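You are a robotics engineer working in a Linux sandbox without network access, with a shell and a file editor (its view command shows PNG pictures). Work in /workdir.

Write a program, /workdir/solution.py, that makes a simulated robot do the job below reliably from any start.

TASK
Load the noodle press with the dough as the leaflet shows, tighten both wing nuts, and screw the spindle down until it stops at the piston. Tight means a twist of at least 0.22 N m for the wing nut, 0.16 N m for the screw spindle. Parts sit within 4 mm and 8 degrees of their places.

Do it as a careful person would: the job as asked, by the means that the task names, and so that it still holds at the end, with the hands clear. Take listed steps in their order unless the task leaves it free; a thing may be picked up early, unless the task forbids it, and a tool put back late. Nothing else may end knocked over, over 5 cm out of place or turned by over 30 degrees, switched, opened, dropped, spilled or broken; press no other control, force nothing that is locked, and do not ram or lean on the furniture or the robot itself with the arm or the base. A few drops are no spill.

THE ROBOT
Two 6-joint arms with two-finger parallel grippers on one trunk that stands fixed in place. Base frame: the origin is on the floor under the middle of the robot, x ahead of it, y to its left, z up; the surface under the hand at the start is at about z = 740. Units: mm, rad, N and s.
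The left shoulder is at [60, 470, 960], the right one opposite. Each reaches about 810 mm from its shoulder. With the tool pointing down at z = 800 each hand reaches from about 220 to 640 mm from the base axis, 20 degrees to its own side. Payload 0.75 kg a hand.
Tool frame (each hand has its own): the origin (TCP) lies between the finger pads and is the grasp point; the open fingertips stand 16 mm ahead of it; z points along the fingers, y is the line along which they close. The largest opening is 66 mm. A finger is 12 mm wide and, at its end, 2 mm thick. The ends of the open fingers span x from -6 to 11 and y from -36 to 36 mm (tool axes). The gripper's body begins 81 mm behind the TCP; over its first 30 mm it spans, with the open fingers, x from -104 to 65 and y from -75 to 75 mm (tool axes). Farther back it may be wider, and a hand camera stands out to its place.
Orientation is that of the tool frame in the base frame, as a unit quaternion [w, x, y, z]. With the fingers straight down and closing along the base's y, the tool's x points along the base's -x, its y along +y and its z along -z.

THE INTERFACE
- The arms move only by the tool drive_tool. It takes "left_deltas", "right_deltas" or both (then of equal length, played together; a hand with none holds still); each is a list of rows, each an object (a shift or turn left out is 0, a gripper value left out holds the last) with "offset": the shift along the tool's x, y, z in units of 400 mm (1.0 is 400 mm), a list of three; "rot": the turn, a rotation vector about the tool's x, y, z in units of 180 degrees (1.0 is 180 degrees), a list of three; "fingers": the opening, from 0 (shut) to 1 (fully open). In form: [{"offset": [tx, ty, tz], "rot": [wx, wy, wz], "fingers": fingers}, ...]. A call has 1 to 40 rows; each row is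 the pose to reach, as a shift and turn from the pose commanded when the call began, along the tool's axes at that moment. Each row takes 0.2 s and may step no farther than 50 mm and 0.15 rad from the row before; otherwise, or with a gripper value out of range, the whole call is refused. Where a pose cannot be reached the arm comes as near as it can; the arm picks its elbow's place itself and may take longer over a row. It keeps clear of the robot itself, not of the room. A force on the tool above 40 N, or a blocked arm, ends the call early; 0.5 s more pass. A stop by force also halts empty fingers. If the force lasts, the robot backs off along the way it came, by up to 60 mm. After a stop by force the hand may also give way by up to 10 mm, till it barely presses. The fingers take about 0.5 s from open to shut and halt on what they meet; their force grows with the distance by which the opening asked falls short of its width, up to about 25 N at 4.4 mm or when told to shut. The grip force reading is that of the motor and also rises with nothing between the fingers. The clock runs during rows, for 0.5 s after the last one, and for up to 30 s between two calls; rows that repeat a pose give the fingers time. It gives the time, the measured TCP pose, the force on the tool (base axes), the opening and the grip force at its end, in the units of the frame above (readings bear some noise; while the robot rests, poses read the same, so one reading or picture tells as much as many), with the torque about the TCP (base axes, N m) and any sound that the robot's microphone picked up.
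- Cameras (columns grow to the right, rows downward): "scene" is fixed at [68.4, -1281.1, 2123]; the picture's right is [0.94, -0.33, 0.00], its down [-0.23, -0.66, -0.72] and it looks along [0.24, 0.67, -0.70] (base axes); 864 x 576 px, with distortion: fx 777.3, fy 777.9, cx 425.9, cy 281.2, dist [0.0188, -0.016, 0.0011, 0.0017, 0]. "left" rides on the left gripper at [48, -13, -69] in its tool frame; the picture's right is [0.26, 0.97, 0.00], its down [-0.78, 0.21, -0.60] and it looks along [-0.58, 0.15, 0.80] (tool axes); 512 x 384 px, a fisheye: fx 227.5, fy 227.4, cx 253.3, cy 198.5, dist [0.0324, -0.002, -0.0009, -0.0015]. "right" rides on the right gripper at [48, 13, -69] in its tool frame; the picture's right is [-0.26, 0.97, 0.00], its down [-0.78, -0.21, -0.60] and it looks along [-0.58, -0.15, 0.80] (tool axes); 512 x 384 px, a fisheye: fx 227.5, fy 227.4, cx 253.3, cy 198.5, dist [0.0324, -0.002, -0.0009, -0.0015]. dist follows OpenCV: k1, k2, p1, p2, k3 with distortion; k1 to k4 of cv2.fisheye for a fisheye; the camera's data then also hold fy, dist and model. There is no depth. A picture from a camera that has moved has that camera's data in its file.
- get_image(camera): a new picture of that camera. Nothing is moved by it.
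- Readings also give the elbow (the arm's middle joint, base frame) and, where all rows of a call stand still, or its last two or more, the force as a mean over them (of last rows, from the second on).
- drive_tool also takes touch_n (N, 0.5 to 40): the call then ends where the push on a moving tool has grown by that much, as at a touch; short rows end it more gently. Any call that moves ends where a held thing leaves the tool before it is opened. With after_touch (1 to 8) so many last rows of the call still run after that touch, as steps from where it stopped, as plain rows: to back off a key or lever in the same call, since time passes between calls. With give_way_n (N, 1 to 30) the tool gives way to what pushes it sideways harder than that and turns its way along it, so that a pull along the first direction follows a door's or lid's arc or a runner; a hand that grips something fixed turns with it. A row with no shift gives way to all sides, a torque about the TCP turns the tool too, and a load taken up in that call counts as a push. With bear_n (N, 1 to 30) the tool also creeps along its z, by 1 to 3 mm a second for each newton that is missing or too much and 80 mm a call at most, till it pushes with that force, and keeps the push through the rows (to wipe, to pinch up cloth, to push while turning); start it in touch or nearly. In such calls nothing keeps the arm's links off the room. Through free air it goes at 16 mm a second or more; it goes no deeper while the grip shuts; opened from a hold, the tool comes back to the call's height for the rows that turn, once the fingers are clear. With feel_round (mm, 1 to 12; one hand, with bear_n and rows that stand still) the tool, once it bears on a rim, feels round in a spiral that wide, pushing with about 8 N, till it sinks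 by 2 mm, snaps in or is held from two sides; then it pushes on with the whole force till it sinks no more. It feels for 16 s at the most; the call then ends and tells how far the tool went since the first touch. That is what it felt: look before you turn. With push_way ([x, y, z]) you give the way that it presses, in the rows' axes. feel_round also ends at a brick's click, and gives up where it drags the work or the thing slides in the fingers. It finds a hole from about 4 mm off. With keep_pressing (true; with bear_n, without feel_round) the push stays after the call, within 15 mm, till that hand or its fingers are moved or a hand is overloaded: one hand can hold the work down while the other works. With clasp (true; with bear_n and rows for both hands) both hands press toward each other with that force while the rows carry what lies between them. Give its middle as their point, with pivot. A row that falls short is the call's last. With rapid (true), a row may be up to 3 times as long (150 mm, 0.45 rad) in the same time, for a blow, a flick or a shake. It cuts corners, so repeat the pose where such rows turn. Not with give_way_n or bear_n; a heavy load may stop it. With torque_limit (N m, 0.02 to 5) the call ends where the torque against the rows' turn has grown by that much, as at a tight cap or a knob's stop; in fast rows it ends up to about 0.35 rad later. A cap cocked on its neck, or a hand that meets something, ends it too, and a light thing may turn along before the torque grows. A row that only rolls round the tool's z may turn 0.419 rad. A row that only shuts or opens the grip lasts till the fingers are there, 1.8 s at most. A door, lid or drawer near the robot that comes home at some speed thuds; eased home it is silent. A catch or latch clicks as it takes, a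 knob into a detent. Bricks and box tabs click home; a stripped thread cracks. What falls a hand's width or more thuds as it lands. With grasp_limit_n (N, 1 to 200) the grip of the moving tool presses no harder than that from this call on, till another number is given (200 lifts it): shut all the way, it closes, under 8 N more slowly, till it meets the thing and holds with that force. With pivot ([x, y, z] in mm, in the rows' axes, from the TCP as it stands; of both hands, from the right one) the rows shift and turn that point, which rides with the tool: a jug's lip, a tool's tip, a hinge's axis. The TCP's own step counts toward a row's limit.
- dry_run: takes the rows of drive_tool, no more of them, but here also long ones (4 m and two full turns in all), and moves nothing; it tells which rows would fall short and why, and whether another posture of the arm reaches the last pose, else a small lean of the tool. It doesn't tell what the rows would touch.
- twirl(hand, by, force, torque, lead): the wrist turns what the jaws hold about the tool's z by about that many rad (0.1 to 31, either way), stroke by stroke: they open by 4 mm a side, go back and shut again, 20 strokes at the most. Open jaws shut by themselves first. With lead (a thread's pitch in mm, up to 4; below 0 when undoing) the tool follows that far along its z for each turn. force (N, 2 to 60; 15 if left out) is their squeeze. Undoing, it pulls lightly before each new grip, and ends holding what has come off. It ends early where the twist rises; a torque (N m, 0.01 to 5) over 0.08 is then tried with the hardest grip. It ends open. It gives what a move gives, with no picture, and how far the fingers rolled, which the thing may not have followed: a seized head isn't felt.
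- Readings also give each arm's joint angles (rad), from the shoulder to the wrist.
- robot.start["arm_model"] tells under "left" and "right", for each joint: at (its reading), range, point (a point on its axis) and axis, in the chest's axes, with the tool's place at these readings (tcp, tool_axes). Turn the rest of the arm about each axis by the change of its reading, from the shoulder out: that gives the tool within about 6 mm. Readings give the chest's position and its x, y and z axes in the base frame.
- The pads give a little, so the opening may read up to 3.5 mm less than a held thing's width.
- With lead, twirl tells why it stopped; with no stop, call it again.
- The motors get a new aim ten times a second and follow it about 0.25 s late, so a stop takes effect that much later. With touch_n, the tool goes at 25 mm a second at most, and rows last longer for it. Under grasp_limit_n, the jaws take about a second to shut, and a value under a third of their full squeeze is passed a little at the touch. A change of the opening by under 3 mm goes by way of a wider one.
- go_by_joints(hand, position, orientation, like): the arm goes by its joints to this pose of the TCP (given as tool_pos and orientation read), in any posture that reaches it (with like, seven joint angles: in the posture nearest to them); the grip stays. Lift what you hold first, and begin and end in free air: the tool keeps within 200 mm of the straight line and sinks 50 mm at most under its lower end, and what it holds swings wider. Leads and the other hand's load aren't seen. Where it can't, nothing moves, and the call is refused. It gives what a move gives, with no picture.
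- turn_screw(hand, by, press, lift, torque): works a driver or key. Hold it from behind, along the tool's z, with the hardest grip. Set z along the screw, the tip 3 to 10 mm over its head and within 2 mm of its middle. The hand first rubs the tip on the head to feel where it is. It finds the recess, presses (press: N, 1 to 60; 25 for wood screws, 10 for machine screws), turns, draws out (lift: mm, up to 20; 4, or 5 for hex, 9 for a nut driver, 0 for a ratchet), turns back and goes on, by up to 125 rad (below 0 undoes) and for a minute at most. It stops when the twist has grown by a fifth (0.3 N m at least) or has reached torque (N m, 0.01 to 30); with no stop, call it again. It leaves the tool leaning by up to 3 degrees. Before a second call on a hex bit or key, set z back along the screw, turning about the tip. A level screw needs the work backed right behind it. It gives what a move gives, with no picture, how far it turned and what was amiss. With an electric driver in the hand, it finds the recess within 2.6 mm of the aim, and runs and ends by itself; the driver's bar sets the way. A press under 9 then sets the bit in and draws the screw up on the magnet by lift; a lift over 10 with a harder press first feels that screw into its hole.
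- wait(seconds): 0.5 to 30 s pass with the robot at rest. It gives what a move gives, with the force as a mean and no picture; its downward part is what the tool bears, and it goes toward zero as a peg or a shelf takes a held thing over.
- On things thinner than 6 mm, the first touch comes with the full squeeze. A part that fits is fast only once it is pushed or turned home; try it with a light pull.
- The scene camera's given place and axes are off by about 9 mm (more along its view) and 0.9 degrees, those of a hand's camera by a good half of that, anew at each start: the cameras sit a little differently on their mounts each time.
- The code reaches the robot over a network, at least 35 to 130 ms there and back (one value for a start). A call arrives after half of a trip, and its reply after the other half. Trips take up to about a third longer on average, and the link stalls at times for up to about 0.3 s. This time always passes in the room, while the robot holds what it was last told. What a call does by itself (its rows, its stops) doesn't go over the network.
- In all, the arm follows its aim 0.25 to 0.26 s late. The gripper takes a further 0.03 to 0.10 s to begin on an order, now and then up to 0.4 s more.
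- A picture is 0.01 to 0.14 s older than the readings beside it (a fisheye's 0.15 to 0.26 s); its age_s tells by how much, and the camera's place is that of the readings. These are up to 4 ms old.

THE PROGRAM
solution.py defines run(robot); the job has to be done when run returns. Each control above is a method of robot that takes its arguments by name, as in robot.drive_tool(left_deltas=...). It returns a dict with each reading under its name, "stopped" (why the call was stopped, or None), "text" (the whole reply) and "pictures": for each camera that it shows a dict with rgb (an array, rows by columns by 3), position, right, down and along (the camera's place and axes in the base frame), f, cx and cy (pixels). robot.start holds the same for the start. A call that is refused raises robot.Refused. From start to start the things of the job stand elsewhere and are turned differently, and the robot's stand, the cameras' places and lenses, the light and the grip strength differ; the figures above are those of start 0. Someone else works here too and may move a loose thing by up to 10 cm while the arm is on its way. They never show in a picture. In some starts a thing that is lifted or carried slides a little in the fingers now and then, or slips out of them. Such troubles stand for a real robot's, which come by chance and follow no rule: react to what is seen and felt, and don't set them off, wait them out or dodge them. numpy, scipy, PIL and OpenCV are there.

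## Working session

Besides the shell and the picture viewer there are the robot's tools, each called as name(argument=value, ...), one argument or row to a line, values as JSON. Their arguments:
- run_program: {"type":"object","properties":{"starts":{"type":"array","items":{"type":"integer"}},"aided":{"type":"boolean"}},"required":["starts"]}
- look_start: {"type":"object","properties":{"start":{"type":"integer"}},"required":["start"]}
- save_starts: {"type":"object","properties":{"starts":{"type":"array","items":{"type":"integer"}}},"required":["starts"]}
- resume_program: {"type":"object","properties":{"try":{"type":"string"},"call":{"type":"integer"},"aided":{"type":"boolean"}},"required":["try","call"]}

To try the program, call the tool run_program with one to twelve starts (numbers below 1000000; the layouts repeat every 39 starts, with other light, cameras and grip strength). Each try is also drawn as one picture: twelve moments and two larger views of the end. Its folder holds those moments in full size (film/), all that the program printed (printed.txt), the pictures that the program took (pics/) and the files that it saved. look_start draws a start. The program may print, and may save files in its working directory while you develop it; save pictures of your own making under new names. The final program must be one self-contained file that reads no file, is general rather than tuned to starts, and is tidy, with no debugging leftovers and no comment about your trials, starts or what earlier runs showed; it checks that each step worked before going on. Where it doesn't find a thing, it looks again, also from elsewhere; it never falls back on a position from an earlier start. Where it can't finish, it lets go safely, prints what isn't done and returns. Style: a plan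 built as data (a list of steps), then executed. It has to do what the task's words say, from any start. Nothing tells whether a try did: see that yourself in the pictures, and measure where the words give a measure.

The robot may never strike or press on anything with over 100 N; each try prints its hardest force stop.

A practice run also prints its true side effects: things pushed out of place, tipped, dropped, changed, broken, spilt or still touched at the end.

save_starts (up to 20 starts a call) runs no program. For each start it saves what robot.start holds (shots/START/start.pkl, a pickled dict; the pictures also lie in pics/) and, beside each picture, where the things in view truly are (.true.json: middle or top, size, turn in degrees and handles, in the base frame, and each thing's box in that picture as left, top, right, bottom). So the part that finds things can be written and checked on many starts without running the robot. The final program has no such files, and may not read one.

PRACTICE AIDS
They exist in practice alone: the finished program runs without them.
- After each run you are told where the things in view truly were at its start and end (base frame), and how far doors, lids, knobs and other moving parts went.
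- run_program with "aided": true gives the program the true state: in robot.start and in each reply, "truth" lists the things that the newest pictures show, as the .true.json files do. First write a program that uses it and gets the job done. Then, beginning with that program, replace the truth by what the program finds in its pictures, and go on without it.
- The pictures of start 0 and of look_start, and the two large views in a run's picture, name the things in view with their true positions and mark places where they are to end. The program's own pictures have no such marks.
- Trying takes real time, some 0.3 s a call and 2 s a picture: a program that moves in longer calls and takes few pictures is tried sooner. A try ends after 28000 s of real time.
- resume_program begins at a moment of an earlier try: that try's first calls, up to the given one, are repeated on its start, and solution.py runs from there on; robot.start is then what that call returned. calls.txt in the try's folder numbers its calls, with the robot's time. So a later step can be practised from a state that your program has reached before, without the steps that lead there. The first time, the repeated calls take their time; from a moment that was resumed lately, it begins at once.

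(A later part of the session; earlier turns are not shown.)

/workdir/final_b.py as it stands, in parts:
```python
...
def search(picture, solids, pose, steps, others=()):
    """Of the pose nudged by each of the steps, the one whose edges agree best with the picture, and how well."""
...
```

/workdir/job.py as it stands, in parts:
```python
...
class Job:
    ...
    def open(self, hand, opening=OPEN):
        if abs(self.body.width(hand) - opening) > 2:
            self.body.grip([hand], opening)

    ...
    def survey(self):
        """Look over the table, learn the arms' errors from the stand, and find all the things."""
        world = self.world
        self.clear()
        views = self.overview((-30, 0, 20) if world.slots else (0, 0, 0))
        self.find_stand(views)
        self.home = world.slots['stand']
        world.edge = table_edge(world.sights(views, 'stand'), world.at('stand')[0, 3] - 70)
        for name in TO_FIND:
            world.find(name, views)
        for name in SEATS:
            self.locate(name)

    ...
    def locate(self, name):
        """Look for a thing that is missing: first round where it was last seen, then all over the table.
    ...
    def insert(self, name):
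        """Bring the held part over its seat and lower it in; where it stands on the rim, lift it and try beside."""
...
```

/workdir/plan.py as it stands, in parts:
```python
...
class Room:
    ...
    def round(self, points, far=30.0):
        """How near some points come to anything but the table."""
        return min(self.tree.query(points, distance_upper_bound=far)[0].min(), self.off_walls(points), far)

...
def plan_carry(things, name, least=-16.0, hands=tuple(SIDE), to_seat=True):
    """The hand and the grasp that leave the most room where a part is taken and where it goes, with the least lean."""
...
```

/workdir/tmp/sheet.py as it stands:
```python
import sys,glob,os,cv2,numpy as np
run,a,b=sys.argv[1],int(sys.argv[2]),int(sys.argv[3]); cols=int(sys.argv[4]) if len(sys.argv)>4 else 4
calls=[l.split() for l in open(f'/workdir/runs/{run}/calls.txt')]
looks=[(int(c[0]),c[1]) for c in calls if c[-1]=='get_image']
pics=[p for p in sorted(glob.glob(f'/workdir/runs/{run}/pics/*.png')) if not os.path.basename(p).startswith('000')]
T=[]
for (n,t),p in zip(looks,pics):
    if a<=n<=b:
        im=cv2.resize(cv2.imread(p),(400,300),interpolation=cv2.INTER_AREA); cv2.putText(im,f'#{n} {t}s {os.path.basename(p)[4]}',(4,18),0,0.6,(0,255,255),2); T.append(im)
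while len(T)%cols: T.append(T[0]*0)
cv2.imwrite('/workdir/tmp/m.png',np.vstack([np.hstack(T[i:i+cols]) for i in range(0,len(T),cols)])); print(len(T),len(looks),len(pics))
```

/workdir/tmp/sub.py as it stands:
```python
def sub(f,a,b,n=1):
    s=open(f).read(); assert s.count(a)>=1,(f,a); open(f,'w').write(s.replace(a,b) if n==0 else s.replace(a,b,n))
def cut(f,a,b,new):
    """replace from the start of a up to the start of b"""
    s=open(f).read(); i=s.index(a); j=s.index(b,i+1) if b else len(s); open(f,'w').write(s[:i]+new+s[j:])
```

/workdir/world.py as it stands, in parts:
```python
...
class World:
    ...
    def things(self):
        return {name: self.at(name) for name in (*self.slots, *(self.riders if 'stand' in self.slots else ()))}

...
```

run_program(
  starts=[429,430,431,432,433,434,435,436,437,438],
  aided=true,
)

```text
start 429: the program ran to its end; ended at 463 s after 191 calls; force stops 0; side effects: none; picture: runs/060_start429/film.png
truly, at the start (base frame, mm): noodle disc middle [627.0, 275.0, 782.0], turned 66.0 degrees; press barrel middle [388.0, 220.0, 775.0], turned 83.0 degrees; rice dough roll middle [346.0, 27.0, 762.0], turned 26.0 degrees; piston middle [423.0, -141.0, 762.0], turned -70.0 degrees; bridge bar middle [435.0, -387.0, 750.0], turned 45.0 degrees; wing nut middle [460.0, -259.0, 752.0], turned 53.0 degrees; wing nut middle [620.0, -210.0, 752.0], turned 143.0 degrees; screw spindle middle [603.0, 220.0, 786.0], turned -24.0 degrees; press stand middle [544.0, 20.0, 844.0], turned -90.0 degrees; steel saucer middle [420.0, 340.0, 745.0], turned 90.0 degrees
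truly, at the end (base frame, mm): press barrel middle [521.0, 20.0, 862.0], turned 7.0 degrees; piston middle [522.0, 21.0, 894.0], turned -50.0 degrees; bridge bar middle [435.0, -387.0, 750.0], turned 45.0 degrees; wing nut middle [460.0, -259.0, 752.0], turned 53.0 degrees; wing nut middle [620.0, -210.0, 752.0], turned 143.0 degrees; screw spindle middle [603.0, 220.0, 786.0], turned -24.0 degrees; press stand middle [545.0, 20.0, 844.0], turned -90.0 degrees; parts block middle [615.0, 247.0, 760.0], turned -114.0 degrees; steel saucer middle [420.0, 340.0, 745.0], turned 90.0 degrees; leaflet middle [816.0, -290.0, 873.0], turned -80.0 degrees
drop barrel 11 14 [503.4  12.7 869.1]
While trying to stand the barrel on the disc: dropped on purpose.
  #67
While trying to stand the barrel on the disc: 'barrel'.
  #77
Traceback (most recent call last):
  File "solution.py", line 2231, in attempt
    action(self, *arguments)
    ~~~~~~^^^^^^^^^^^^^^^^^^
  File "solution.py", line 2037, in load
    self.fetch(name)
    ~~~~~~~~~~^^^^^^
  File "solution.py", line 1888, in fetch
    plan = plan_carry(world.things(), name)
  File "solution.py", line 2334, in plan_carry
    p=_pc(things,name,least,*a,**k)
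  File "solution.py", line 1524, in plan_carry
    takes = [off_table(things[name] @ like @ grasp, grip.floor) for like in turns]
                       ~~~~~~^^^^^^
KeyError: 'barrel'

drop dough 4 12 [392.1  36.2 886.9]
While trying to put the dough into the barrel: dropped on purpose.
  #111
While trying to set the piston on the dough: the piston is not where it was.
  #142
drop piston 2 10 [403.6 -48.5 864.2]
While trying to set the piston on the dough: dropped on purpose.
  #163
0@0 1@4 2@33 3@55 4@101 5@138 end@191 t463 cpu134 pics67

start 430: the program ran to its end; ended at 466 s after 196 calls; force stops 0; side effects: none; picture: runs/060_start430/film.png
truly, at the start (base frame, mm): noodle disc middle [487.0, 247.0, 782.0], turned 130.0 degrees; press barrel middle [327.0, 129.0, 775.0], turned 129.0 degrees; rice dough roll middle [341.0, 29.0, 762.0], turned -78.0 degrees; piston middle [392.0, -277.0, 762.0], turned -158.0 degrees; bridge bar middle [508.0, -220.0, 750.0], turned 95.0 degrees; wing nut middle [389.0, -364.0, 752.0], turned -179.0 degrees; wing nut middle [539.0, -337.0, 752.0], turned 48.0 degrees; screw spindle middle [525.0, 201.0, 786.0], turned 40.0 degrees; press stand middle [494.0, 20.0, 844.0], turned -90.0 degrees; parts block middle [506.0, 224.0, 760.0], turned -50.0 degrees; leaflet middle [719.0, -281.0, 873.0], turned -84.0 degrees; steel saucer middle [370.0, 340.0, 745.0], turned 90.0 degrees
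truly, at the end (base frame, mm): noodle disc middle [470.0, 20.0, 825.0], turned 129.0 degrees; press barrel middle [470.0, 20.0, 862.0], turned 3.0 degrees; rice dough roll middle [470.0, 23.0, 849.0], turned -156.0 degrees; piston middle [470.0, 21.0, 894.0], turned -134.0 degrees; bridge bar middle [508.0, -220.0, 750.0], turned 95.0 degrees; wing nut middle [389.0, -364.0, 752.0], turned -179.0 degrees; wing nut middle [539.0, -337.0, 752.0], turned 48.0 degrees; screw spindle middle [525.0, 201.0, 786.0], turned 40.0 degrees; press stand middle [495.0, 20.0, 844.0], turned -90.0 degrees; parts block middle [506.0, 224.0, 760.0], turned -50.0 degrees; steel saucer middle [370.0, 340.0, 745.0], turned 90.0 degrees; leaflet middle [719.0, -281.0, 873.0], turned -84.0 degrees
While trying to stand the barrel on the disc: the barrel is not where it was.
  #56
drop barrel 6 11 [442.2  17.3 869.5]
While trying to stand the barrel on the disc: dropped on purpose.
  #77
drop dough 6 10 [453.1  16.  939.6]
While trying to put the dough into the barrel: dropped on purpose.
  #114
drop piston 11 42 [ 333.5 -257.2  799.1]
While trying to set the piston on the dough: dropped on purpose.
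  #154
While trying to set the piston on the dough: the piston is not to be made out in the fingers.
  #171
0@0 1@4 2@33 3@52 4@104 5@142 end@196 t466 cpu141 pics68

start 431: the program ran to its end; ended at 295 s after 148 calls; force stops 0; side effects: none; picture: runs/060_start431/film.png
truly, at the start (base frame, mm): noodle disc middle [570.0, 303.0, 782.0], turned 62.0 degrees; press barrel middle [413.0, 220.0, 775.0], turned -110.0 degrees; rice dough roll middle [399.0, 147.0, 762.0], turned -94.0 degrees; piston middle [406.0, -92.0, 762.0], turned 101.0 degrees; bridge bar middle [503.0, -269.0, 750.0], turned -60.0 degrees; wing nut middle [337.0, -368.0, 752.0], turned -71.0 degrees; wing nut middle [418.0, -337.0, 752.0], turned 36.0 degrees; screw spindle middle [542.0, 250.0, 786.0], turned -28.0 degrees; press stand middle [544.0, 20.0, 844.0], turned -90.0 degrees; steel saucer middle [420.0, 340.0, 745.0], turned 90.0 degrees
truly, at the end (base frame, mm): press barrel middle [519.0, 20.0, 862.0], turned -121.0 degrees; piston middle [518.0, 20.0, 894.0], turned 113.0 degrees; bridge bar middle [503.0, -269.0, 750.0], turned -60.0 degrees; wing nut middle [337.0, -368.0, 752.0], turned -71.0 degrees; wing nut middle [418.0, -337.0, 752.0], turned 36.0 degrees; screw spindle middle [542.0, 250.0, 786.0], turned -28.0 degrees; press stand middle [544.0, 20.0, 844.0], turned -90.0 degrees; parts block middle [556.0, 277.0, 760.0], turned -118.0 degrees; steel saucer middle [420.0, 340.0, 745.0], turned 90.0 degrees; leaflet middle [744.0, -327.0, 873.0], turned -73.0 degrees
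drop barrel 3 14 [434.5 147.1 873.5]
While trying to stand the barrel on the disc: dropped on purpose.
  #64
drop dough 6 11 [464.3  24.7 921.3]
While trying to put the dough into the barrel: dropped on purpose.
  #104
drop piston 9 10 [521.8  18.9 918.9]
While trying to set the piston on the dough: dropped on purpose.
  #145
0@0 1@4 2@33 3@52 4@94 5@131 end@148 t295 cpu50 pics50

start 432: the program ran to its end; ended at 348 s after 156 calls; force stops 0; side effects: none; picture: runs/060_start432/film.png
truly, at the start (base frame, mm): noodle disc middle [539.0, 385.0, 782.0], turned 100.0 degrees; press barrel middle [467.0, 226.0, 775.0], turned 136.0 degrees; rice dough roll middle [570.0, 233.0, 762.0], turned -19.0 degrees; piston middle [350.0, -127.0, 762.0], turned -49.0 degrees; bridge bar middle [424.0, -136.0, 750.0], turned -98.0 degrees; wing nut middle [336.0, -247.0, 752.0], turned -180.0 degrees; wing nut middle [399.0, -320.0, 752.0], turned -151.0 degrees; screw spindle middle [549.0, 326.0, 786.0], turned 10.0 degrees; press stand middle [544.0, 70.0, 844.0], turned -90.0 degrees; steel saucer middle [420.0, 390.0, 745.0], turned 90.0 degrees; parts block middle [544.0, 355.0, 760.0], turned -80.0 degrees
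truly, at the end (base frame, mm): press barrel middle [520.0, 70.0, 862.0], turned 94.0 degrees; rice dough roll middle [520.0, 70.0, 849.0], turned 24.0 degrees; piston middle [531.0, 64.0, 904.0], turned 13.0 degrees; bridge bar middle [424.0, -136.0, 750.0], turned -98.0 degrees; wing nut middle [336.0, -247.0, 752.0], turned -180.0 degrees; wing nut middle [399.0, -320.0, 752.0], turned -151.0 degrees; screw spindle middle [549.0, 326.0, 786.0], turned 10.0 degrees; press stand middle [544.0, 70.0, 844.0], turned -90.0 degrees; parts block middle [544.0, 355.0, 760.0], turned -80.0 degrees; steel saucer middle [420.0, 390.0, 745.0], turned 90.0 degrees; leaflet middle [812.0, -80.0, 873.0], turned -80.0 degrees
drop barrel 4 11 [458.3 135.9 887. ]
While trying to stand the barrel on the disc: dropped on purpose.
  #64
drop dough 4 13 [440.4 180.6 852.9]
While trying to put the dough into the barrel: dropped on purpose.
  #109
drop piston 12 13 [527.   72.3 920.6]
While trying to set the piston on the dough: dropped on purpose.
  #148
0@0 1@4 2@33 3@52 4@98 5@136 end@156 t348 cpu98 pics53

start 433: the program ran to its end; ended at 569 s after 173 calls; force stops 0; side effects: none; picture: runs/060_start433/film.png
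truly, at the start (base frame, mm): noodle disc middle [559.0, 244.0, 782.0], turned 63.0 degrees; press barrel middle [441.0, 329.0, 775.0], turned -95.0 degrees; rice dough roll middle [290.0, -57.0, 762.0], turned 172.0 degrees; piston middle [316.0, -261.0, 762.0], turned 74.0 degrees; bridge bar middle [461.0, -400.0, 750.0], turned 159.0 degrees; wing nut middle [515.0, -182.0, 752.0], turned -90.0 degrees; wing nut middle [362.0, -321.0, 752.0], turned 179.0 degrees; screw spindle middle [531.0, 190.0, 786.0], turned -27.0 degrees; press stand middle [444.0, -30.0, 844.0], turned -90.0 degrees; leaflet middle [673.0, -211.0, 873.0], turned -85.0 degrees; steel saucer middle [320.0, 290.0, 745.0], turned 90.0 degrees; parts block middle [545.0, 217.0, 760.0], turned -117.0 degrees
truly, at the end (base frame, mm): noodle disc middle [421.0, -35.0, 832.0], turned -143.0 degrees; press barrel middle [441.0, 329.0, 775.0], turned -95.0 degrees; rice dough roll middle [290.0, -57.0, 762.0], turned 172.0 degrees; piston middle [316.0, -261.0, 762.0], turned 74.0 degrees; bridge bar middle [461.0, -400.0, 750.0], turned 159.0 degrees; wing nut middle [515.0, -182.0, 752.0], turned -90.0 degrees; wing nut middle [362.0, -321.0, 752.0], turned 179.0 degrees; screw spindle middle [531.0, 190.0, 786.0], turned -27.0 degrees; parts block middle [545.0, 217.0, 760.0], turned -117.0 degrees; press stand middle [443.0, -33.0, 844.0], turned -90.0 degrees; leaflet middle [673.0, -211.0, 873.0], turned -85.0 degrees
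While trying to lay the disc in the ring: stopped in row 6 (left hand): the held thing left the tool; the commanded pose is now the measured one.
  #43
While trying to lay the disc in the ring: the disc lies where no hand can take hold of it.
  #54
While trying to lay the disc in the ring: the disc is not where it was.
  #91
While trying to lay the disc in the ring: the disc lies where no hand can take hold of it.
  #116
While trying to lay the disc in the ring: the disc lies where no hand can take hold of it.
  #126
While trying to lay the disc in the ring: the disc lies where no hand can take hold of it.
  #133
While trying to lay the disc in the ring: the disc lies where no hand can take hold of it.
  #140
While trying to lay the disc in the ring: the disc is not where it was.
  #155
While trying to lay the disc in the ring: the disc is not where it was.
FAILED lay the disc in the ring
0@0 1@4 2@33 end@173 t569 cpu316 pics56

start 434: the program ran to its end; ended at 306 s after 146 calls; force stops 0; side effects: none; picture: runs/060_start434/film.png
truly, at the start (base frame, mm): noodle disc middle [493.0, 342.0, 782.0], turned 113.0 degrees; press barrel middle [341.0, 63.0, 775.0], turned -8.0 degrees; rice dough roll middle [545.0, 449.0, 762.0], turned 86.0 degrees; piston middle [311.0, -89.0, 762.0], turned -38.0 degrees; bridge bar middle [595.0, -193.0, 750.0], turned 163.0 degrees; wing nut middle [435.0, -256.0, 752.0], turned 56.0 degrees; wing nut middle [351.0, -340.0, 752.0], turned -25.0 degrees; screw spindle middle [516.0, 287.0, 786.0], turned 23.0 degrees; press stand middle [494.0, 20.0, 844.0], turned -90.0 degrees; steel saucer middle [370.0, 340.0, 745.0], turned 90.0 degrees; parts block middle [504.0, 315.0, 760.0], turned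 -67.0 degrees
truly, at the end (base frame, mm): press barrel middle [470.0, 21.0, 862.0], turned -2.0 degrees; piston middle [469.0, 21.0, 894.0], turned 34.0 degrees; bridge bar middle [595.0, -193.0, 750.0], turned 163.0 degrees; wing nut middle [435.0, -256.0, 752.0], turned 56.0 degrees; wing nut middle [351.0, -340.0, 752.0], turned -25.0 degrees; screw spindle middle [516.0, 287.0, 786.0], turned 23.0 degrees; press stand middle [494.0, 20.0, 844.0], turned -90.0 degrees; parts block middle [506.0, 315.0, 760.0], turned -68.0 degrees; steel saucer middle [372.0, 344.0, 745.0], turned 82.0 degrees; leaflet middle [805.0, -233.0, 873.0], turned -92.0 degrees
drop barrel 8 9 [471.3  20.6 859.5]
While trying to stand the barrel on the disc: dropped on purpose.
  #63
drop dough 6 18 [442.  273.4 879.5]
While trying to put the dough into the barrel: dropped on purpose.
  #77
drop piston 1 11 [337.8 -59.9 831.5]
While trying to set the piston on the dough: dropped on purpose.
  #115
0@0 1@4 2@33 3@51 4@66 5@104 end@146 t306 cpu75 pics50

start 435: the program ran to its end; ended at 351 s after 167 calls; force stops 0; side effects: none; picture: runs/060_start435/film.png
truly, at the start (base frame, mm): noodle disc middle [576.0, 330.0, 782.0], turned 102.0 degrees; press barrel middle [316.0, 149.0, 775.0], turned 85.0 degrees; rice dough roll middle [414.0, 475.0, 762.0], turned 160.0 degrees; piston middle [411.0, -186.0, 762.0], turned -58.0 degrees; bridge bar middle [303.0, -178.0, 750.0], turned 91.0 degrees; wing nut middle [465.0, -265.0, 752.0], turned -166.0 degrees; wing nut middle [328.0, -446.0, 752.0], turned 155.0 degrees; screw spindle middle [589.0, 272.0, 786.0], turned 12.0 degrees; press stand middle [494.0, 20.0, 844.0], turned -90.0 degrees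; steel saucer middle [370.0, 340.0, 745.0], turned 90.0 degrees; parts block middle [583.0, 301.0, 760.0], turned -78.0 degrees
truly, at the end (base frame, mm): noodle disc middle [470.0, 20.0, 825.0], turned -151.0 degrees; press barrel middle [471.0, 20.0, 862.0], turned 48.0 degrees; rice dough roll middle [470.0, 20.0, 849.0], turned 121.0 degrees; piston middle [472.0, 19.0, 894.0], turned -64.0 degrees; bridge bar middle [303.0, -178.0, 750.0], turned 91.0 degrees; wing nut middle [465.0, -265.0, 752.0], turned -166.0 degrees; wing nut middle [328.0, -446.0, 752.0], turned 155.0 degrees; screw spindle middle [589.0, 272.0, 786.0], turned 12.0 degrees; press stand middle [494.0, 20.0, 844.0], turned -90.0 degrees; steel saucer middle [370.0, 340.0, 745.0], turned 90.0 degrees; parts block middle [583.0, 301.0, 760.0], turned -78.0 degrees; leaflet middle [661.0, -361.0, 873.0], turned -85.0 degrees
drop barrel 2 12 [341.5  92.6 844.7]
While trying to stand the barrel on the disc: dropped on purpose.
  #64
drop dough 11 21 [564.  158.  915.4]
While trying to put the dough into the barrel: dropped on purpose.
  #101
drop piston 1 13 [ 408.2 -126.2  802.3]
While trying to set the piston on the dough: dropped on purpose.
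  #140
0@0 1@4 2@33 3@52 4@90 5@128 end@167 t350 cpu74 pics59

start 436: the program ran to its end; ended at 419 s after 187 calls; force stops 0; side effects: none; picture: runs/060_start436/film.png
truly, at the start (base frame, mm): noodle disc middle [669.0, 189.0, 782.0], turned 80.0 degrees; press barrel middle [319.0, 46.0, 775.0], turned -153.0 degrees; rice dough roll middle [341.0, 171.0, 762.0], turned -100.0 degrees; piston middle [299.0, -62.0, 762.0], turned -105.0 degrees; bridge bar middle [566.0, -223.0, 750.0], turned 87.0 degrees; wing nut middle [492.0, -168.0, 752.0], turned 7.0 degrees; wing nut middle [435.0, -252.0, 752.0], turned 123.0 degrees; screw spindle middle [659.0, 130.0, 786.0], turned -10.0 degrees; press stand middle [494.0, 20.0, 844.0], turned -90.0 degrees; steel saucer middle [370.0, 340.0, 745.0], turned 90.0 degrees; parts block middle [664.0, 160.0, 760.0], turned -100.0 degrees
truly, at the end (base frame, mm): press barrel middle [470.0, 18.0, 862.0], turned -120.0 degrees; piston middle [469.0, 18.0, 894.0], turned 38.0 degrees; bridge bar middle [566.0, -223.0, 750.0], turned 87.0 degrees; wing nut middle [492.0, -168.0, 752.0], turned 7.0 degrees; wing nut middle [435.0, -252.0, 752.0], turned 123.0 degrees; screw spindle middle [659.0, 130.0, 786.0], turned -10.0 degrees; press stand middle [495.0, 18.0, 844.0], turned -90.0 degrees; steel saucer middle [370.0, 340.0, 745.0], turned 90.0 degrees; parts block middle [664.0, 160.0, 760.0], turned -100.0 degrees; leaflet middle [783.0, -280.0, 873.0], turned -81.0 degrees
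drop barrel 8 10 [473.2  14.3 871.3]
While trying to stand the barrel on the disc: dropped on purpose.
  #62
While trying to put the dough into the barrel: the dough is not where it was.
  #100
While trying to put the dough into the barrel: the dough is held so that it cannot be fitted.
  #116
drop dough 11 31 [312.4 155.9 784.5]
While trying to put the dough into the barrel: dropped on purpose.
  #120
drop piston 2 11 [344.9 -29.8 853.5]
While trying to set the piston on the dough: dropped on purpose.
  #158
0@0 1@4 2@33 3@50 4@98 5@147 end@187 t418 cpu111 pics64

start 437: the program ran to its end; ended at 373 s after 173 calls; force stops 0; side effects: none; picture: runs/060_start437/film.png
truly, at the start (base frame, mm): noodle disc middle [524.0, 286.0, 782.0], turned 63.0 degrees; press barrel middle [438.0, 491.0, 775.0], turned 98.0 degrees; rice dough roll middle [304.0, 146.0, 762.0], turned -131.0 degrees; piston middle [277.0, 12.0, 762.0], turned -149.0 degrees; bridge bar middle [370.0, -188.0, 750.0], turned -177.0 degrees; wing nut middle [475.0, -69.0, 752.0], turned 38.0 degrees; wing nut middle [527.0, -277.0, 752.0], turned 167.0 degrees; screw spindle middle [496.0, 233.0, 786.0], turned -27.0 degrees; press stand middle [444.0, 70.0, 844.0], turned -90.0 degrees; parts block middle [510.0, 259.0, 760.0], turned -117.0 degrees; steel saucer middle [320.0, 390.0, 745.0], turned 90.0 degrees; leaflet middle [699.0, -178.0, 873.0], turned -86.0 degrees
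truly, at the end (base frame, mm): press barrel middle [421.0, 70.0, 862.0], turned -12.0 degrees; piston middle [420.0, 71.0, 894.0], turned 100.0 degrees; bridge bar middle [370.0, -188.0, 750.0], turned -177.0 degrees; wing nut middle [475.0, -69.0, 752.0], turned 38.0 degrees; wing nut middle [527.0, -277.0, 752.0], turned 167.0 degrees; screw spindle middle [496.0, 233.0, 786.0], turned -27.0 degrees; press stand middle [445.0, 70.0, 844.0], turned -90.0 degrees; parts block middle [510.0, 259.0, 760.0], turned -117.0 degrees; leaflet middle [699.0, -178.0, 873.0], turned -86.0 degrees; steel saucer middle [320.0, 390.0, 745.0], turned 90.0 degrees
While trying to stand the barrel on the disc: the barrel is not where it was.
  #55
drop barrel 9 20 [333.3 263.9 832.5]
While trying to stand the barrel on the disc: dropped on purpose.
  #72
drop dough 13 22 [385.   81.  933.5]
While trying to put the dough into the barrel: dropped on purpose.
  #108
drop piston 14 23 [380.   44.6 932.9]
While trying to set the piston on the dough: dropped on purpose.
  #146
0@0 1@4 2@33 3@52 4@98 5@135 end@173 t373 cpu116 pics63

start 438: the program ran to its end; ended at 436 s after 175 calls; force stops 0; side effects: press piston was dropped, not set down; press dough was dropped, not set down; press barrel was dropped, not set down; picture: runs/060_start438/film.png
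truly, at the start (base frame, mm): noodle disc middle [621.0, 295.0, 782.0], turned 73.0 degrees; press barrel middle [676.0, 128.0, 775.0], turned 99.0 degrees; rice dough roll middle [300.0, 405.0, 762.0], turned -106.0 degrees; piston middle [335.0, -66.0, 762.0], turned 175.0 degrees; bridge bar middle [350.0, -358.0, 750.0], turned -18.0 degrees; wing nut middle [416.0, -193.0, 752.0], turned -3.0 degrees; wing nut middle [520.0, -266.0, 752.0], turned 129.0 degrees; screw spindle middle [603.0, 238.0, 786.0], turned -17.0 degrees; press stand middle [494.0, 20.0, 844.0], turned -90.0 degrees; leaflet middle [660.0, -308.0, 873.0], turned -91.0 degrees
truly, at the end (base frame, mm): press barrel middle [470.0, 19.0, 862.0], turned 19.0 degrees; piston middle [470.0, 20.0, 894.0], turned 29.0 degrees; bridge bar middle [350.0, -358.0, 750.0], turned -18.0 degrees; wing nut middle [416.0, -193.0, 752.0], turned -3.0 degrees; wing nut middle [520.0, -266.0, 752.0], turned 129.0 degrees; screw spindle middle [605.0, 242.0, 786.0], turned -16.0 degrees; press stand middle [494.0, 20.0, 844.0], turned -90.0 degrees; steel saucer middle [370.0, 340.0, 745.0], turned 90.0 degrees; parts block middle [613.0, 272.0, 760.0], turned -107.0 degrees; leaflet middle [660.0, -308.0, 873.0], turned -91.0 degrees
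drop barrel 8 14 [498.   21.7 918.6]
While trying to stand the barrel on the disc: dropped on purpose.
  #65
drop dough 13 17 [438.2  10.1 924.9]
While trying to put the dough into the barrel: dropped on purpose.
  #105
drop piston 6 11 [428.6 -14.3 925.5]
While trying to set the piston on the dough: dropped on purpose.
  #148
0@0 1@4 2@33 3@54 4@94 5@136 end@175 t436 cpu126 pics59
```

```bash
cd /workdir && python3 - <<'E'
import sys; sys.path.insert(0,'tmp')
from sub import *
sub('job.py','''        world = self.world
        plan = plan_carry(world.things(), name)
''','''        world = self.world
        self.locate(name)
        plan = plan_carry(world.things(), name)
''')
E
sed -n '/DROP piston/,$p' runs/060_start432/trace.txt | head -40; python3 tmp/sheet.py 060_start432 143 156 4; cp tmp/m.png tmp/m1.png; sed -n '/STEP 2/,$p' runs/060_start433/trace.txt | cut -c1-200 | head -90;  python3 tmp/sheet.py 060_start433 36 92 4
```

```text
#147 t332 DROP piston 12 13 [527.   72.3 920.6]
#148 t333   grip [(0.0, 19.0)] F [[-6.2, 7.2, -2.2]]
#148 t333 RECOVER dropped on purpose
#151 t336   sight stand p51 0.78 [526.4  70.9] 0.2 d [-0.1 -0.2] 
#151 t336   rider piston p51 0.21 0.25 0.56 MOVED d [ 2.8 -0.7 23.9 -2.2  6.5  0. ] [  2.7  -0.2 155.9] tilt 6.4 TRUE [531.0, 64.0] z124.0 yaw13.0 tilt52
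#154 t344   sight stand p52 0.80 [525.9  70.5] 0.5 d [-0.5 -0.4] 
#154 t344   rider piston p52 0.36 0.44 0.65 MOVED d [ 0.2 -0.8 16.7 -3.5  0.6 -0. ] [  0.   -0.3 148.7] tilt 3.2 TRUE [531.0, 64.0] z124.0 yaw13.0 tilt52
#156 t348   sight stand p53 0.78 [526.   70.4] 0.5 d [ 0.1 -0.1] 
#156 t348   rider piston p53 0.28 0.53 0.41 MOVED d [ 1.2 -0.4  1.3  0.9  3.   0. ] [  1.    0.1 133.3] tilt 2.9 TRUE [531.0, 64.0] z124.0 yaw13.0 tilt52
4 53 53
#33 t50 STEP 2 lay the disc in the ring
#33 t50  plan disc left merit 3.6 lean -49 side 0 yaw -180
#36 t88   sight disc p15 0.84 [560.3 243.1] 75.0 d [0.7 2.3] TRUE [559.0, 244.0] z40.0 yaw63.0 tilt0
#37 t91   alight hop30 [ 0.2 -0.9  0.7 -0.  -0.1 -0.2] F [-7.5, 1.2, 1.9]
#38 t91   sight disc p16 0.94 [559.9 243.7] 75.0 d [-0.4  0.6] TRUE [559.0, 244.0] z40.0 yaw63.0 tilt0
#39 t92   grip [(51.6, 31.9)] F [[-7.6, 0.0, 1.6]]
#41 t94   held disc p17 0.45 0.76 0.77 MOVED d [-4.7  0.3  3.3 -0.7  1.  -0.8]  tilt 1.4 TRUE [560.0, 245.0] z69.0 yaw67.0 tilt0
#43 t106 STOPPED stopped in row 6 (left hand): the held thing left the tool; the commanded pose is now the measured one
#43 t106 RECOVER stopped in row 6 (left hand): the held thing left the tool; the commanded pose is now the measured one
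#46 t108   sight stand p18 0.64 [417.9 -31.2] -0.1 d [-1.4  0.8] 
#46 t108   rider disc p18 0.41 0.53 0.97 MOVED d [ -0.9  -3.5   5.1 -14.7   4.4  -0. ] [-0.9 -3.5 88.1] tilt 15.2 TRUE [419.0, -33.0] z78.0 yaw-141.0 tilt159
#50 t117   sight stand p19 0.75 [418.8 -31.3] -0.1 d [ 0.9 -0.1] 
#50 t117   rider disc p19 0.23 0.84 MOVED d [-1.  -3.8  2.6  0.1 -0.5  0. ] [-1.  -3.8 85.6] tilt 0.6 TRUE [419.0, -33.0] z78.0 yaw-141.0 tilt159
#52 t121   sight stand p20 0.70 [419.1 -32. ] 0.0 d [ 0.3 -0.7] 
#52 t121   rider disc p20 0.24 0.96 MOVED d [-0.5 -4.2  1.6  0.1 -0.8  0. ] [-0.5 -4.2 84.6] tilt 1.0 TRUE [419.0, -33.0] z78.0 yaw-141.0 tilt159
#54 t127   sight stand p21 0.69 [419.  -31.4] -0.2 d [-0.1  0.5] 
#54 t127   rider disc p21 0.22 0.82 MOVED d [-0.6 -3.8  1.4 -0.8 -0.9  0. ] [-0.6 -3.8 84.4] tilt 1.2 TRUE [419.0, -33.0] z78.0 yaw-141.0 tilt159
#54 t127 RECOVER the disc lies where no hand can take hold of it
#62 t149   sight disc p24 0.77 [417.6 -34.1] 144.8 d [0.1 0.1] TRUE [419.0, -33.0] z78.0 yaw-141.0 tilt159
#62 t149   sight disc p24 0.81 [417.5 -34.1] 144.8 d [-0.1  0. ] TRUE [419.0, -33.0] z78.0 yaw-141.0 tilt159
#62 t149   sight disc p24 0.87 [417.5 -34.3] 144.8 d [-0.  -0.2] TRUE [419.0, -33.0] z78.0 yaw-141.0 tilt159
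#62 t149  find disc True
#67 t178   sight stand p25 0.78 [419.9 -30.1] 0.2 d [0.9 1.3] 
#70 t184   sight stand p26 0.68 [419.  -31.1] 0.2 d [-0.9 -1. ] 
#72 t187   grip [(13.7, 32.2), (13.3, 32.0)] F [[-1.9, 3.2, 2.5], [-4.4, -4.1, 2.6]]
#79 t196   sight stand p27 0.79 [419.5 -32.5] -14.1 d [ 1.9 -0.5] 
#80 t196   sight stand p28 0.70 [418.2 -33.9] -14.0 d [-1.3 -1.4] 
#80 t196  plan disc right merit -6.7 lean 21 side 0 yaw 0
#84 t210   sight disc p29 0.84 [415.7 -37.2] 64.2 d [-2.3 -3.3] TRUE [418.0, -35.0] z78.0 yaw-155.0 tilt159
#85 t213   alight hop30 [-2.5  1.8  2.8  0.2 -0.1  0.3] F [0.7, 3.0, 10.9]
#86 t215   alight hop10 [-1.5  2.1  2.8  0.4 -0.4  0.4] F [-3.7, -2.5, 7.2]
#87 t217   alight hop10 [ 0.1  2.4  2.7  0.1 -0.2  0.1] F [0.1, 0.7, 12.4]
#88 t217   sight disc p30 0.89 [415.7 -37. ] 64.3 d [0.  0.2] TRUE [418.0, -35.0] z78.0 yaw-155.0 tilt159
#89 t220   alight hop10 [-0.8  2.   2.6  0.2 -0.1  0. ] F [1.7, 3.5, 12.5]
#90 t221   grip [(0.1, 22.1)] F [[3.3, 1.2, 9.5]]
#91 t222 RECOVER the disc is not where it was
#99 t237   sight disc p33 0.77 [415.4 -35.9] 142.9 d [-0.1 -0.1] TRUE [417.0, -34.0] z79.0 yaw-157.0 tilt163
#99 t237   sight disc p33 0.76 [415.4 -35.8] 142.9 d [-0.   0.1] TRUE [417.0, -34.0] z79.0 yaw-157.0 tilt163
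#99 t237   sight disc p33 0.78 [415.5 -35.9] 142.9 d [ 0.1 -0.1] TRUE [417.0, -34.0] z79.0 yaw-157.0 tilt163
#99 t237  find disc True
#103 t266   sight stand p34 0.73 [418.3 -33.3] -14.3 d [0.1 0.5] 
#106 t272   sight stand p35 0.72 [418.  -33.3] -14.1 d [-0.3 -0. ] 
#108 t276   grip [(13.6, 31.8), (13.2, 31.7)] F [[-0.7, 2.3, 3.2], [-3.1, -3.2, 3.1]]
#115 t285   sight stand p36 0.76 [419.  -31.5] -0.6 d [0.4 1.5] 
#116 t285   sight stand p37 0.71 [418.2 -32.9] -0.5 d [-0.8 -1.4] 
#116 t285 RECOVER the disc lies where no hand can take hold of it
#126 t310   sight disc p40 0.77 [416.2 -34.7] 143.4 d [0.1 0.1] TRUE [417.0, -34.0] z79.0 yaw-144.0 tilt162
#126 t310   sight disc p40 0.80 [416.1 -34.7] 143.4 d [-0.1  0. ] TRUE [417.0, -34.0] z79.0 yaw-144.0 tilt162
#126 t310   sight disc p40 0.78 [416.  -34.9] 143.4 d [-0.1 -0.2] TRUE [417.0, -34.0] z79.0 yaw-144.0 tilt162
#126 t310  find disc True
#126 t310 RECOVER the disc lies where no hand can take hold of it
#133 t355   sight disc p43 0.76 [416.  -34.8] 143.4 d [0. 0.] TRUE [417.0, -34.0] z79.0 yaw-144.0 tilt162
#133 t355   sight disc p43 0.80 [415.9 -34.7] 143.4 d [-0.1  0.1] TRUE [417.0, -34.0] z79.0 yaw-144.0 tilt162
#133 t355   sight disc p43 0.78 [415.9 -34.9] 143.4 d [ 0.  -0.2] TRUE [417.0, -34.0] z79.0 yaw-144.0 tilt162
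#133 t355  find disc True
#133 t355 RECOVER the disc lies where no hand can take hold of it
#140 t400   sight disc p46 0.76 [416.2 -34.5] 143.4 d [0.1 0.1] TRUE [417.0, -34.0] z79.0 yaw-144.0 tilt162
#140 t400   sight disc p46 0.85 [416.2 -34.6] 143.4 d [-0.1 -0. ] TRUE [417.0, -34.0] z79.0 yaw-144.0 tilt162
#140 t400   sight disc p46 0.75 [416.2 -34.6] 143.4 d [-0. -0.] TRUE [417.0, -34.0] z79.0 yaw-144.0 tilt162
#140 t400  find disc True
#140 t400 RECOVER the disc lies where no hand can take hold of it
#147 t444   sight disc p49 0.76 [416.  -35.1] 143.4 d [ 0. -0.] TRUE [417.0, -34.0] z79.0 yaw-144.0 tilt162
#147 t444   sight disc p49 0.84 [415.9 -35. ] 143.4 d [-0.1  0.1] TRUE [417.0, -34.0] z79.0 yaw-144.0 tilt162
#147 t444   sight disc p49 0.75 [415.9 -35.1] 143.4 d [ 0. -0.] TRUE [417.0, -34.0] z79.0 yaw-144.0 tilt162
#147 t444  find disc True
#147 t444  plan disc right merit -3.2 lean 21 side 0 yaw 0
#147 t444  plan disc right merit -3.2 lean 21 side 0 yaw 0
#149 t479   sight disc p50 0.84 [415.  -35.9] 53.0 d [-0.9 -0.8] TRUE [417.0, -34.0] z79.0 yaw-144.0 tilt162
#150 t483   alight hop30 [-2.8  3.2  9.2  0.2 -0.3  0.9] F [1.6, 0.4, 15.3]
#151 t483   sight disc p51 0.91 [415.2 -35.5] 53.0 d [0.2 0.3] TRUE [417.0, -34.0] z79.0 yaw-144.0 tilt162
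#152 t486   alight hop10 [-2.3  4.   9.9  0.6 -0.4  0.9] F [-6.4, -8.5, 10.5]
#153 t488   alight hop10 [-1.5  4.6  9.4  0.8 -0.4  0.3] F [-1.9, -3.5, 14.5]
#154 t489   grip [(0.2, 25.0)] F [[-1.2, 3.0, 7.3]]
#155 t495 RECOVER the disc is not where it was
#164 t516   sight disc p54 0.82 [421.3 -37.7] -154.1 d [-0.   0.2] TRUE [421.0, -37.0] z76.0 yaw-148.0 tilt143
#164 t516   sight disc p54 0.75 [421.3 -37.9] -154.1 d [-0.  -0.2] TRUE [421.0, -37.0] z76.0 yaw-148.0 tilt143
#164 t516   sight disc p54 0.84 [421.3 -38. ] -154.2 d [ 0.1 -0.1] TRUE [421.0, -37.0] z76.0 yaw-148.0 tilt143
#164 t516  find disc True
#164 t516  plan disc left merit -5.6 lean -21 side 0 yaw -180
#168 t555   sight disc p55 0.96 [420.7 -39. ] -68.9 d [-0.6 -1.1] TRUE [421.0, -37.0] z76.0 yaw-148.0 tilt143
#169 t559   alight hop30 [ 1.  -0.8  0.7 -0.1  0.1  0.2] F [0.1, 0.9, 1.2]
#170 t559   sight disc p56 0.94 [420.8 -38.9] -68.9 d [0.1 0.1] TRUE [421.0, -37.0] z76.0 yaw-148.0 tilt143
#171 t562   grip [(0.2, 22.3)] F [[-2.5, 4.2, 0.5]]
#172 t563 FAILED
16 56 56
```

View /workdir/tmp/m1.png

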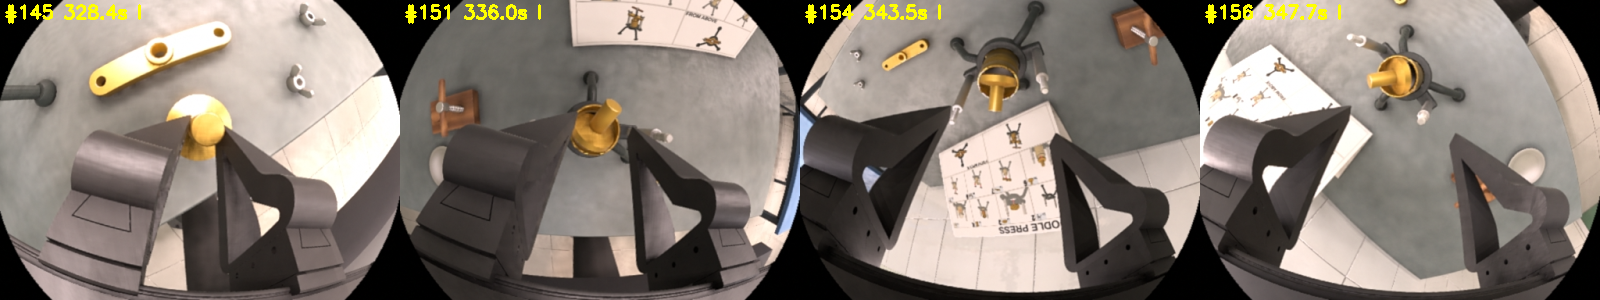

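View /workdir/tmp/m.png

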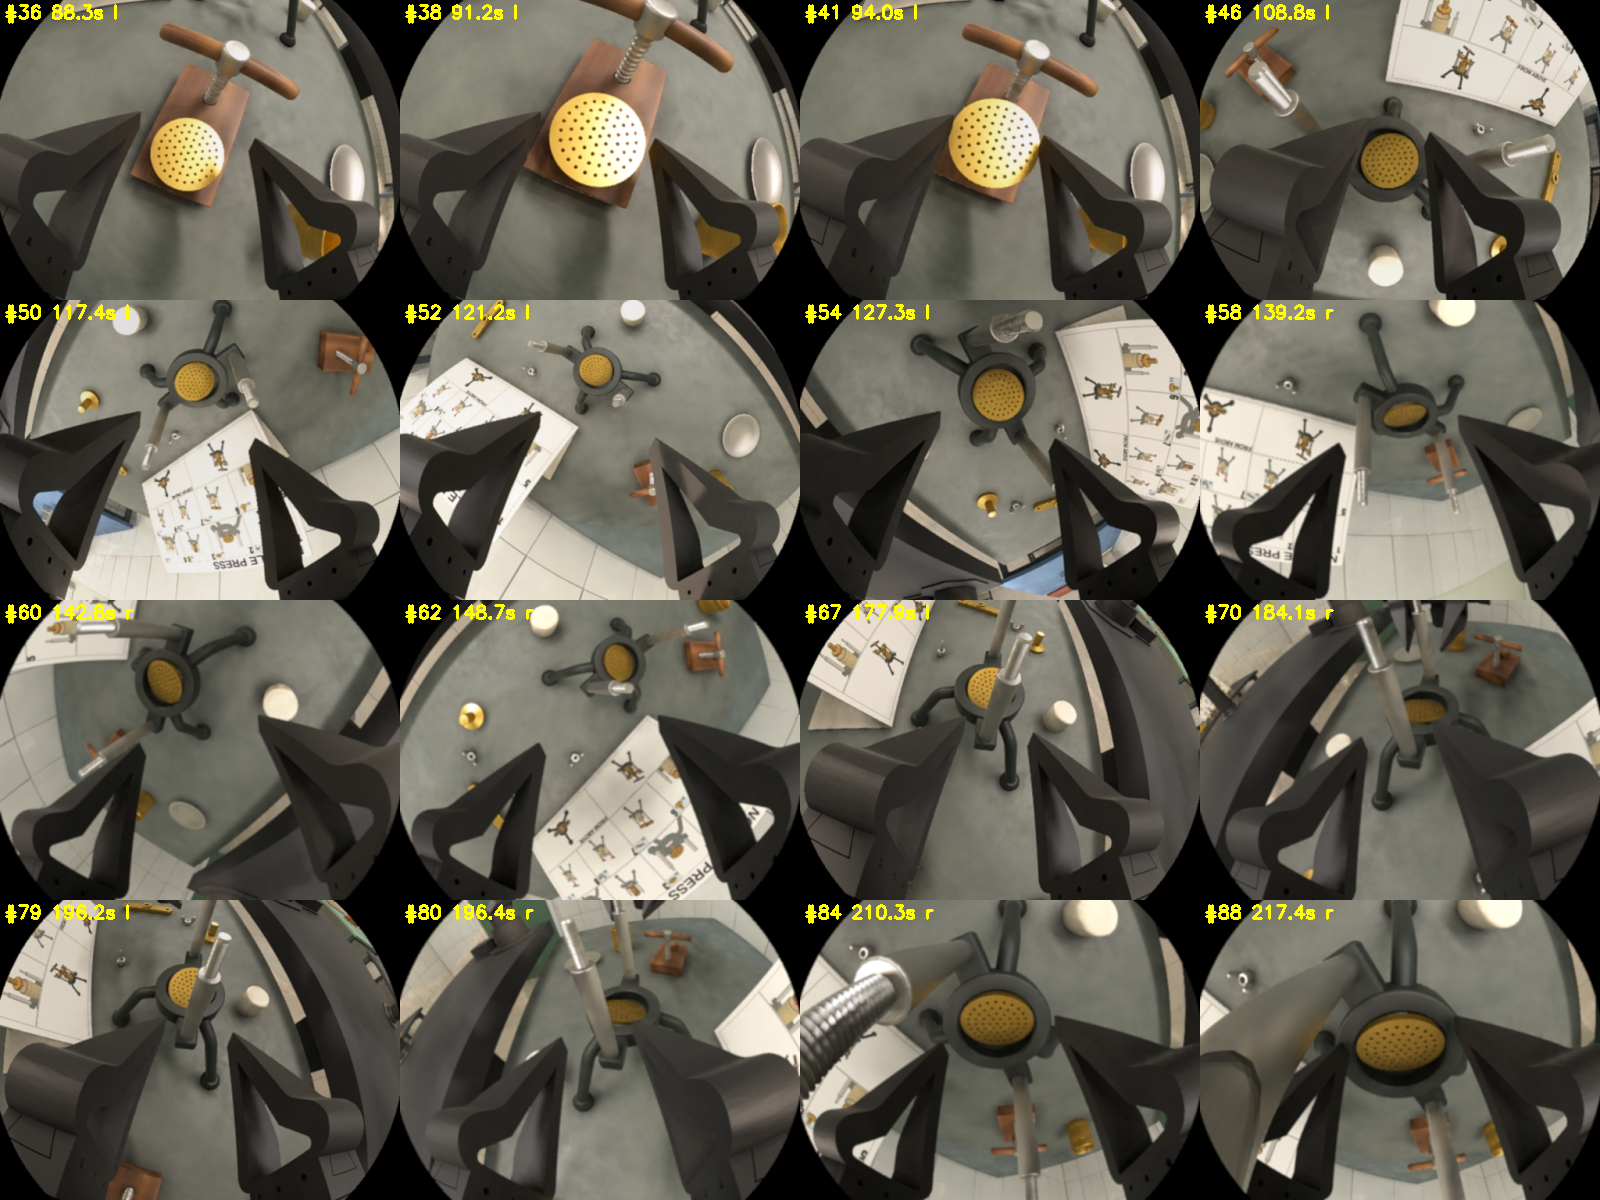

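```bash
cd /workdir && python3 - <<'E'
import glob,re,collections,numpy as np
D=collections.defaultdict(list)
for f in sorted(glob.glob('runs/0[3-6]*_start*/trace.txt')):
    for l in open(f):
        m=re.search(r'rider (\w+)( \d)? p\d+ ([\d. ]+?) (NONE|MOVED| d)(.*)TRUE .* z([-\d.]+) yaw\S+ tilt(\d+)',l)
        if not m: continue
        name=m[1]; sh=[float(x) for x in m[3].split()]; z=float(m[6]); t=int(m[7]); t=min(t,180-t)
        good={'disc':abs(z-83)<2,'barrel':abs(z-87)<2,'dough':abs(z-87)<3,'piston':abs(z-132)<3.5,'bar':abs(z-181)<2}.get(name)
        if good is None: continue
        D[name,good and t<8].append((max(sh),m[4].strip(),f.split('/')[1],z,t))
for k in sorted(D):
    s=np.array([x[0] for x in D[k]]); print(k,len(s),np.percentile(s,[0,2,10,25,50,90,100]).round(2),collections.Counter(x[1] for x in D[k]))
    if not k[1]: print('   ',[(x[0],x[1],x[2][-3:],x[3],x[4]) for x in D[k] if x[1]!='NONE'][:30])
E
```

```text
('bar', True) 64 [0.7  0.71 0.73 0.75 0.77 0.8  0.83] Counter({'d': 58, 'MOVED': 6})
('barrel', False) 8 [0.21 0.22 0.24 0.31 0.48 0.86 0.9 ] Counter({'MOVED': 5, 'NONE': 3})
    [(0.44, 'MOVED', '429', -1.0, 13), (0.64, 'MOVED', '436', 97.0, 1), (0.53, 'MOVED', '436', 97.0, 1), (0.85, 'MOVED', '436', 97.0, 1), (0.9, 'MOVED', '436', 97.0, 1)]
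('barrel', True) 97 [0.62 0.67 0.73 0.75 0.78 0.85 0.9 ] Counter({'d': 97})
('disc', False) 60 [0.   0.   0.01 0.19 0.54 0.83 0.97] Counter({'MOVED': 25, 'NONE': 21, 'd': 14})
    [(0.54, 'MOVED', 't66', 70.0, 37), (0.51, 'MOVED', 't66', 67.0, 42), (0.52, 'MOVED', 't66', 67.0, 42), (0.55, 'MOVED', 't66', 67.0, 42), (0.56, 'd', 't66', 67.0, 42), (0.55, 'MOVED', 't66', 67.0, 42), (0.43, 'd', 't66', 67.0, 42), (0.49, 'd', 't66', 67.0, 42), (0.53, 'MOVED', 't66', 67.0, 42), (0.83, 'MOVED', 't55', 78.0, 19), (0.93, 'MOVED', 't55', 78.0, 19), (0.92, 'MOVED', 't55', 78.0, 19), (0.77, 'MOVED', 't55', 78.0, 19), (0.78, 'd', 't55', 78.0, 19), (0.78, 'd', 't55', 78.0, 19), (0.82, 'd', 't55', 78.0, 19), (0.77, 'd', 't55', 78.0, 19), (0.57, 'MOVED', 't66', 68.0, 39), (0.71, 'MOVED', 't66', 68.0, 39), (0.58, 'MOVED', 't66', 68.0, 39), (0.53, 'MOVED', 't66', 68.0, 39), (0.61, 'd', 't66', 68.0, 39), (0.6, 'MOVED', 't66', 68.0, 39), (0.53, 'd', 't66', 68.0, 39), (0.58, 'd', 't66', 68.0, 39), (0.59, 'MOVED', 't66', 68.0, 39), (0.57, 'MOVED', 't66', 68.0, 39), (0.63, 'd', 't66', 68.0, 39), (0.61, 'MOVED', 't66', 68.0, 39), (0.53, 'd', 't66', 68.0, 39)]
('disc', True) 120 [0.94 0.95 0.96 0.96 0.97 0.98 0.98] Counter({'d': 120})
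('dough', False) 2 [0.42 0.42 0.44 0.46 0.5  0.56 0.58] Counter({'MOVED': 2})
    [(0.42, 'MOVED', 'rt1', -2.0, 90), (0.58, 'MOVED', 't37', -749.0, 90)]
('dough', True) 108 [0.   0.53 0.64 0.69 0.76 0.86 0.9 ] Counter({'MOVED': 72, 'd': 35, 'NONE': 1})
('piston', False) 11 [0.27 0.27 0.27 0.3  0.37 0.65 0.65] Counter({'NONE': 6, 'MOVED': 5})
    [(0.65, 'MOVED', 'rt1', 87.0, 0), (0.48, 'MOVED', 't37', 87.0, 0), (0.56, 'MOVED', '432', 124.0, 52), (0.65, 'MOVED', '432', 124.0, 52), (0.53, 'MOVED', '432', 124.0, 52)]
('piston', True) 92 [0.44 0.47 0.57 0.62 0.66 0.74 0.79] Counter({'d': 53, 'MOVED': 39})
```

```bash
cd /workdir && python3 - <<'E'
import glob,re,collections,numpy as np
O=collections.defaultdict(list)
for f in sorted(glob.glob('runs/0[3-6]*_start*/trace.txt')):
    for l in open(f):
        m=re.search(r'rider disc p\d+ ([\d. ]+?) (MOVED d| d) \[(.*?)\] \[(.*?)\] tilt (\S+) TRUE .* z([-\d.]+) yaw\S+ tilt(\d+)',l)
        if not m: continue
        p=np.array(m[4].split(),float); z=float(m[6]); t=int(m[7]); t=min(t,180-t)
        O[abs(z-83)<2 and t<8].append((round(np.hypot(*p[:2]),1),p[2],float(m[5]),t,m[1].split()[-1],f.split('/')[1][:3]))
a=np.array([o[:3] for o in O[True]]); print(np.percentile(a,[0,50,90,98,100],axis=0))
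print([o for o in O[False] if o[3]<25])
E
```

```text
[[ 0.  82.9  0. ]
 [ 0.6 83.9  0.2]
 [ 1.  84.6  0.3]
 [ 1.2 84.8  0.4]
 [ 1.4 85.5  0.4]]
[(np.float64(3.4), np.float64(91.0), 18.5, 19, '0.83', '036'), (np.float64(3.5), np.float64(89.9), 17.0, 19, '0.93', '036'), (np.float64(4.0), np.float64(82.6), 3.2, 19, '0.92', '036'), (np.float64(4.0), np.float64(91.7), 18.2, 19, '0.77', '036'), (np.float64(4.1), np.float64(91.8), 18.2, 19, '0.77', '036'), (np.float64(4.1), np.float64(91.6), 18.3, 19, '0.78', '036'), (np.float64(3.7), np.float64(92.1), 18.2, 19, '0.82', '036'), (np.float64(4.0), np.float64(91.8), 18.3, 19, '0.76', '036'), (np.float64(3.6), np.float64(88.1), 15.2, 21, '0.97', '060'), (np.float64(3.9), np.float64(85.6), 0.6, 21, '0.84', '060'), (np.float64(4.2), np.float64(84.6), 1.0, 21, '0.96', '060'), (np.float64(3.8), np.float64(84.4), 1.2, 21, '0.82', '060')]
```

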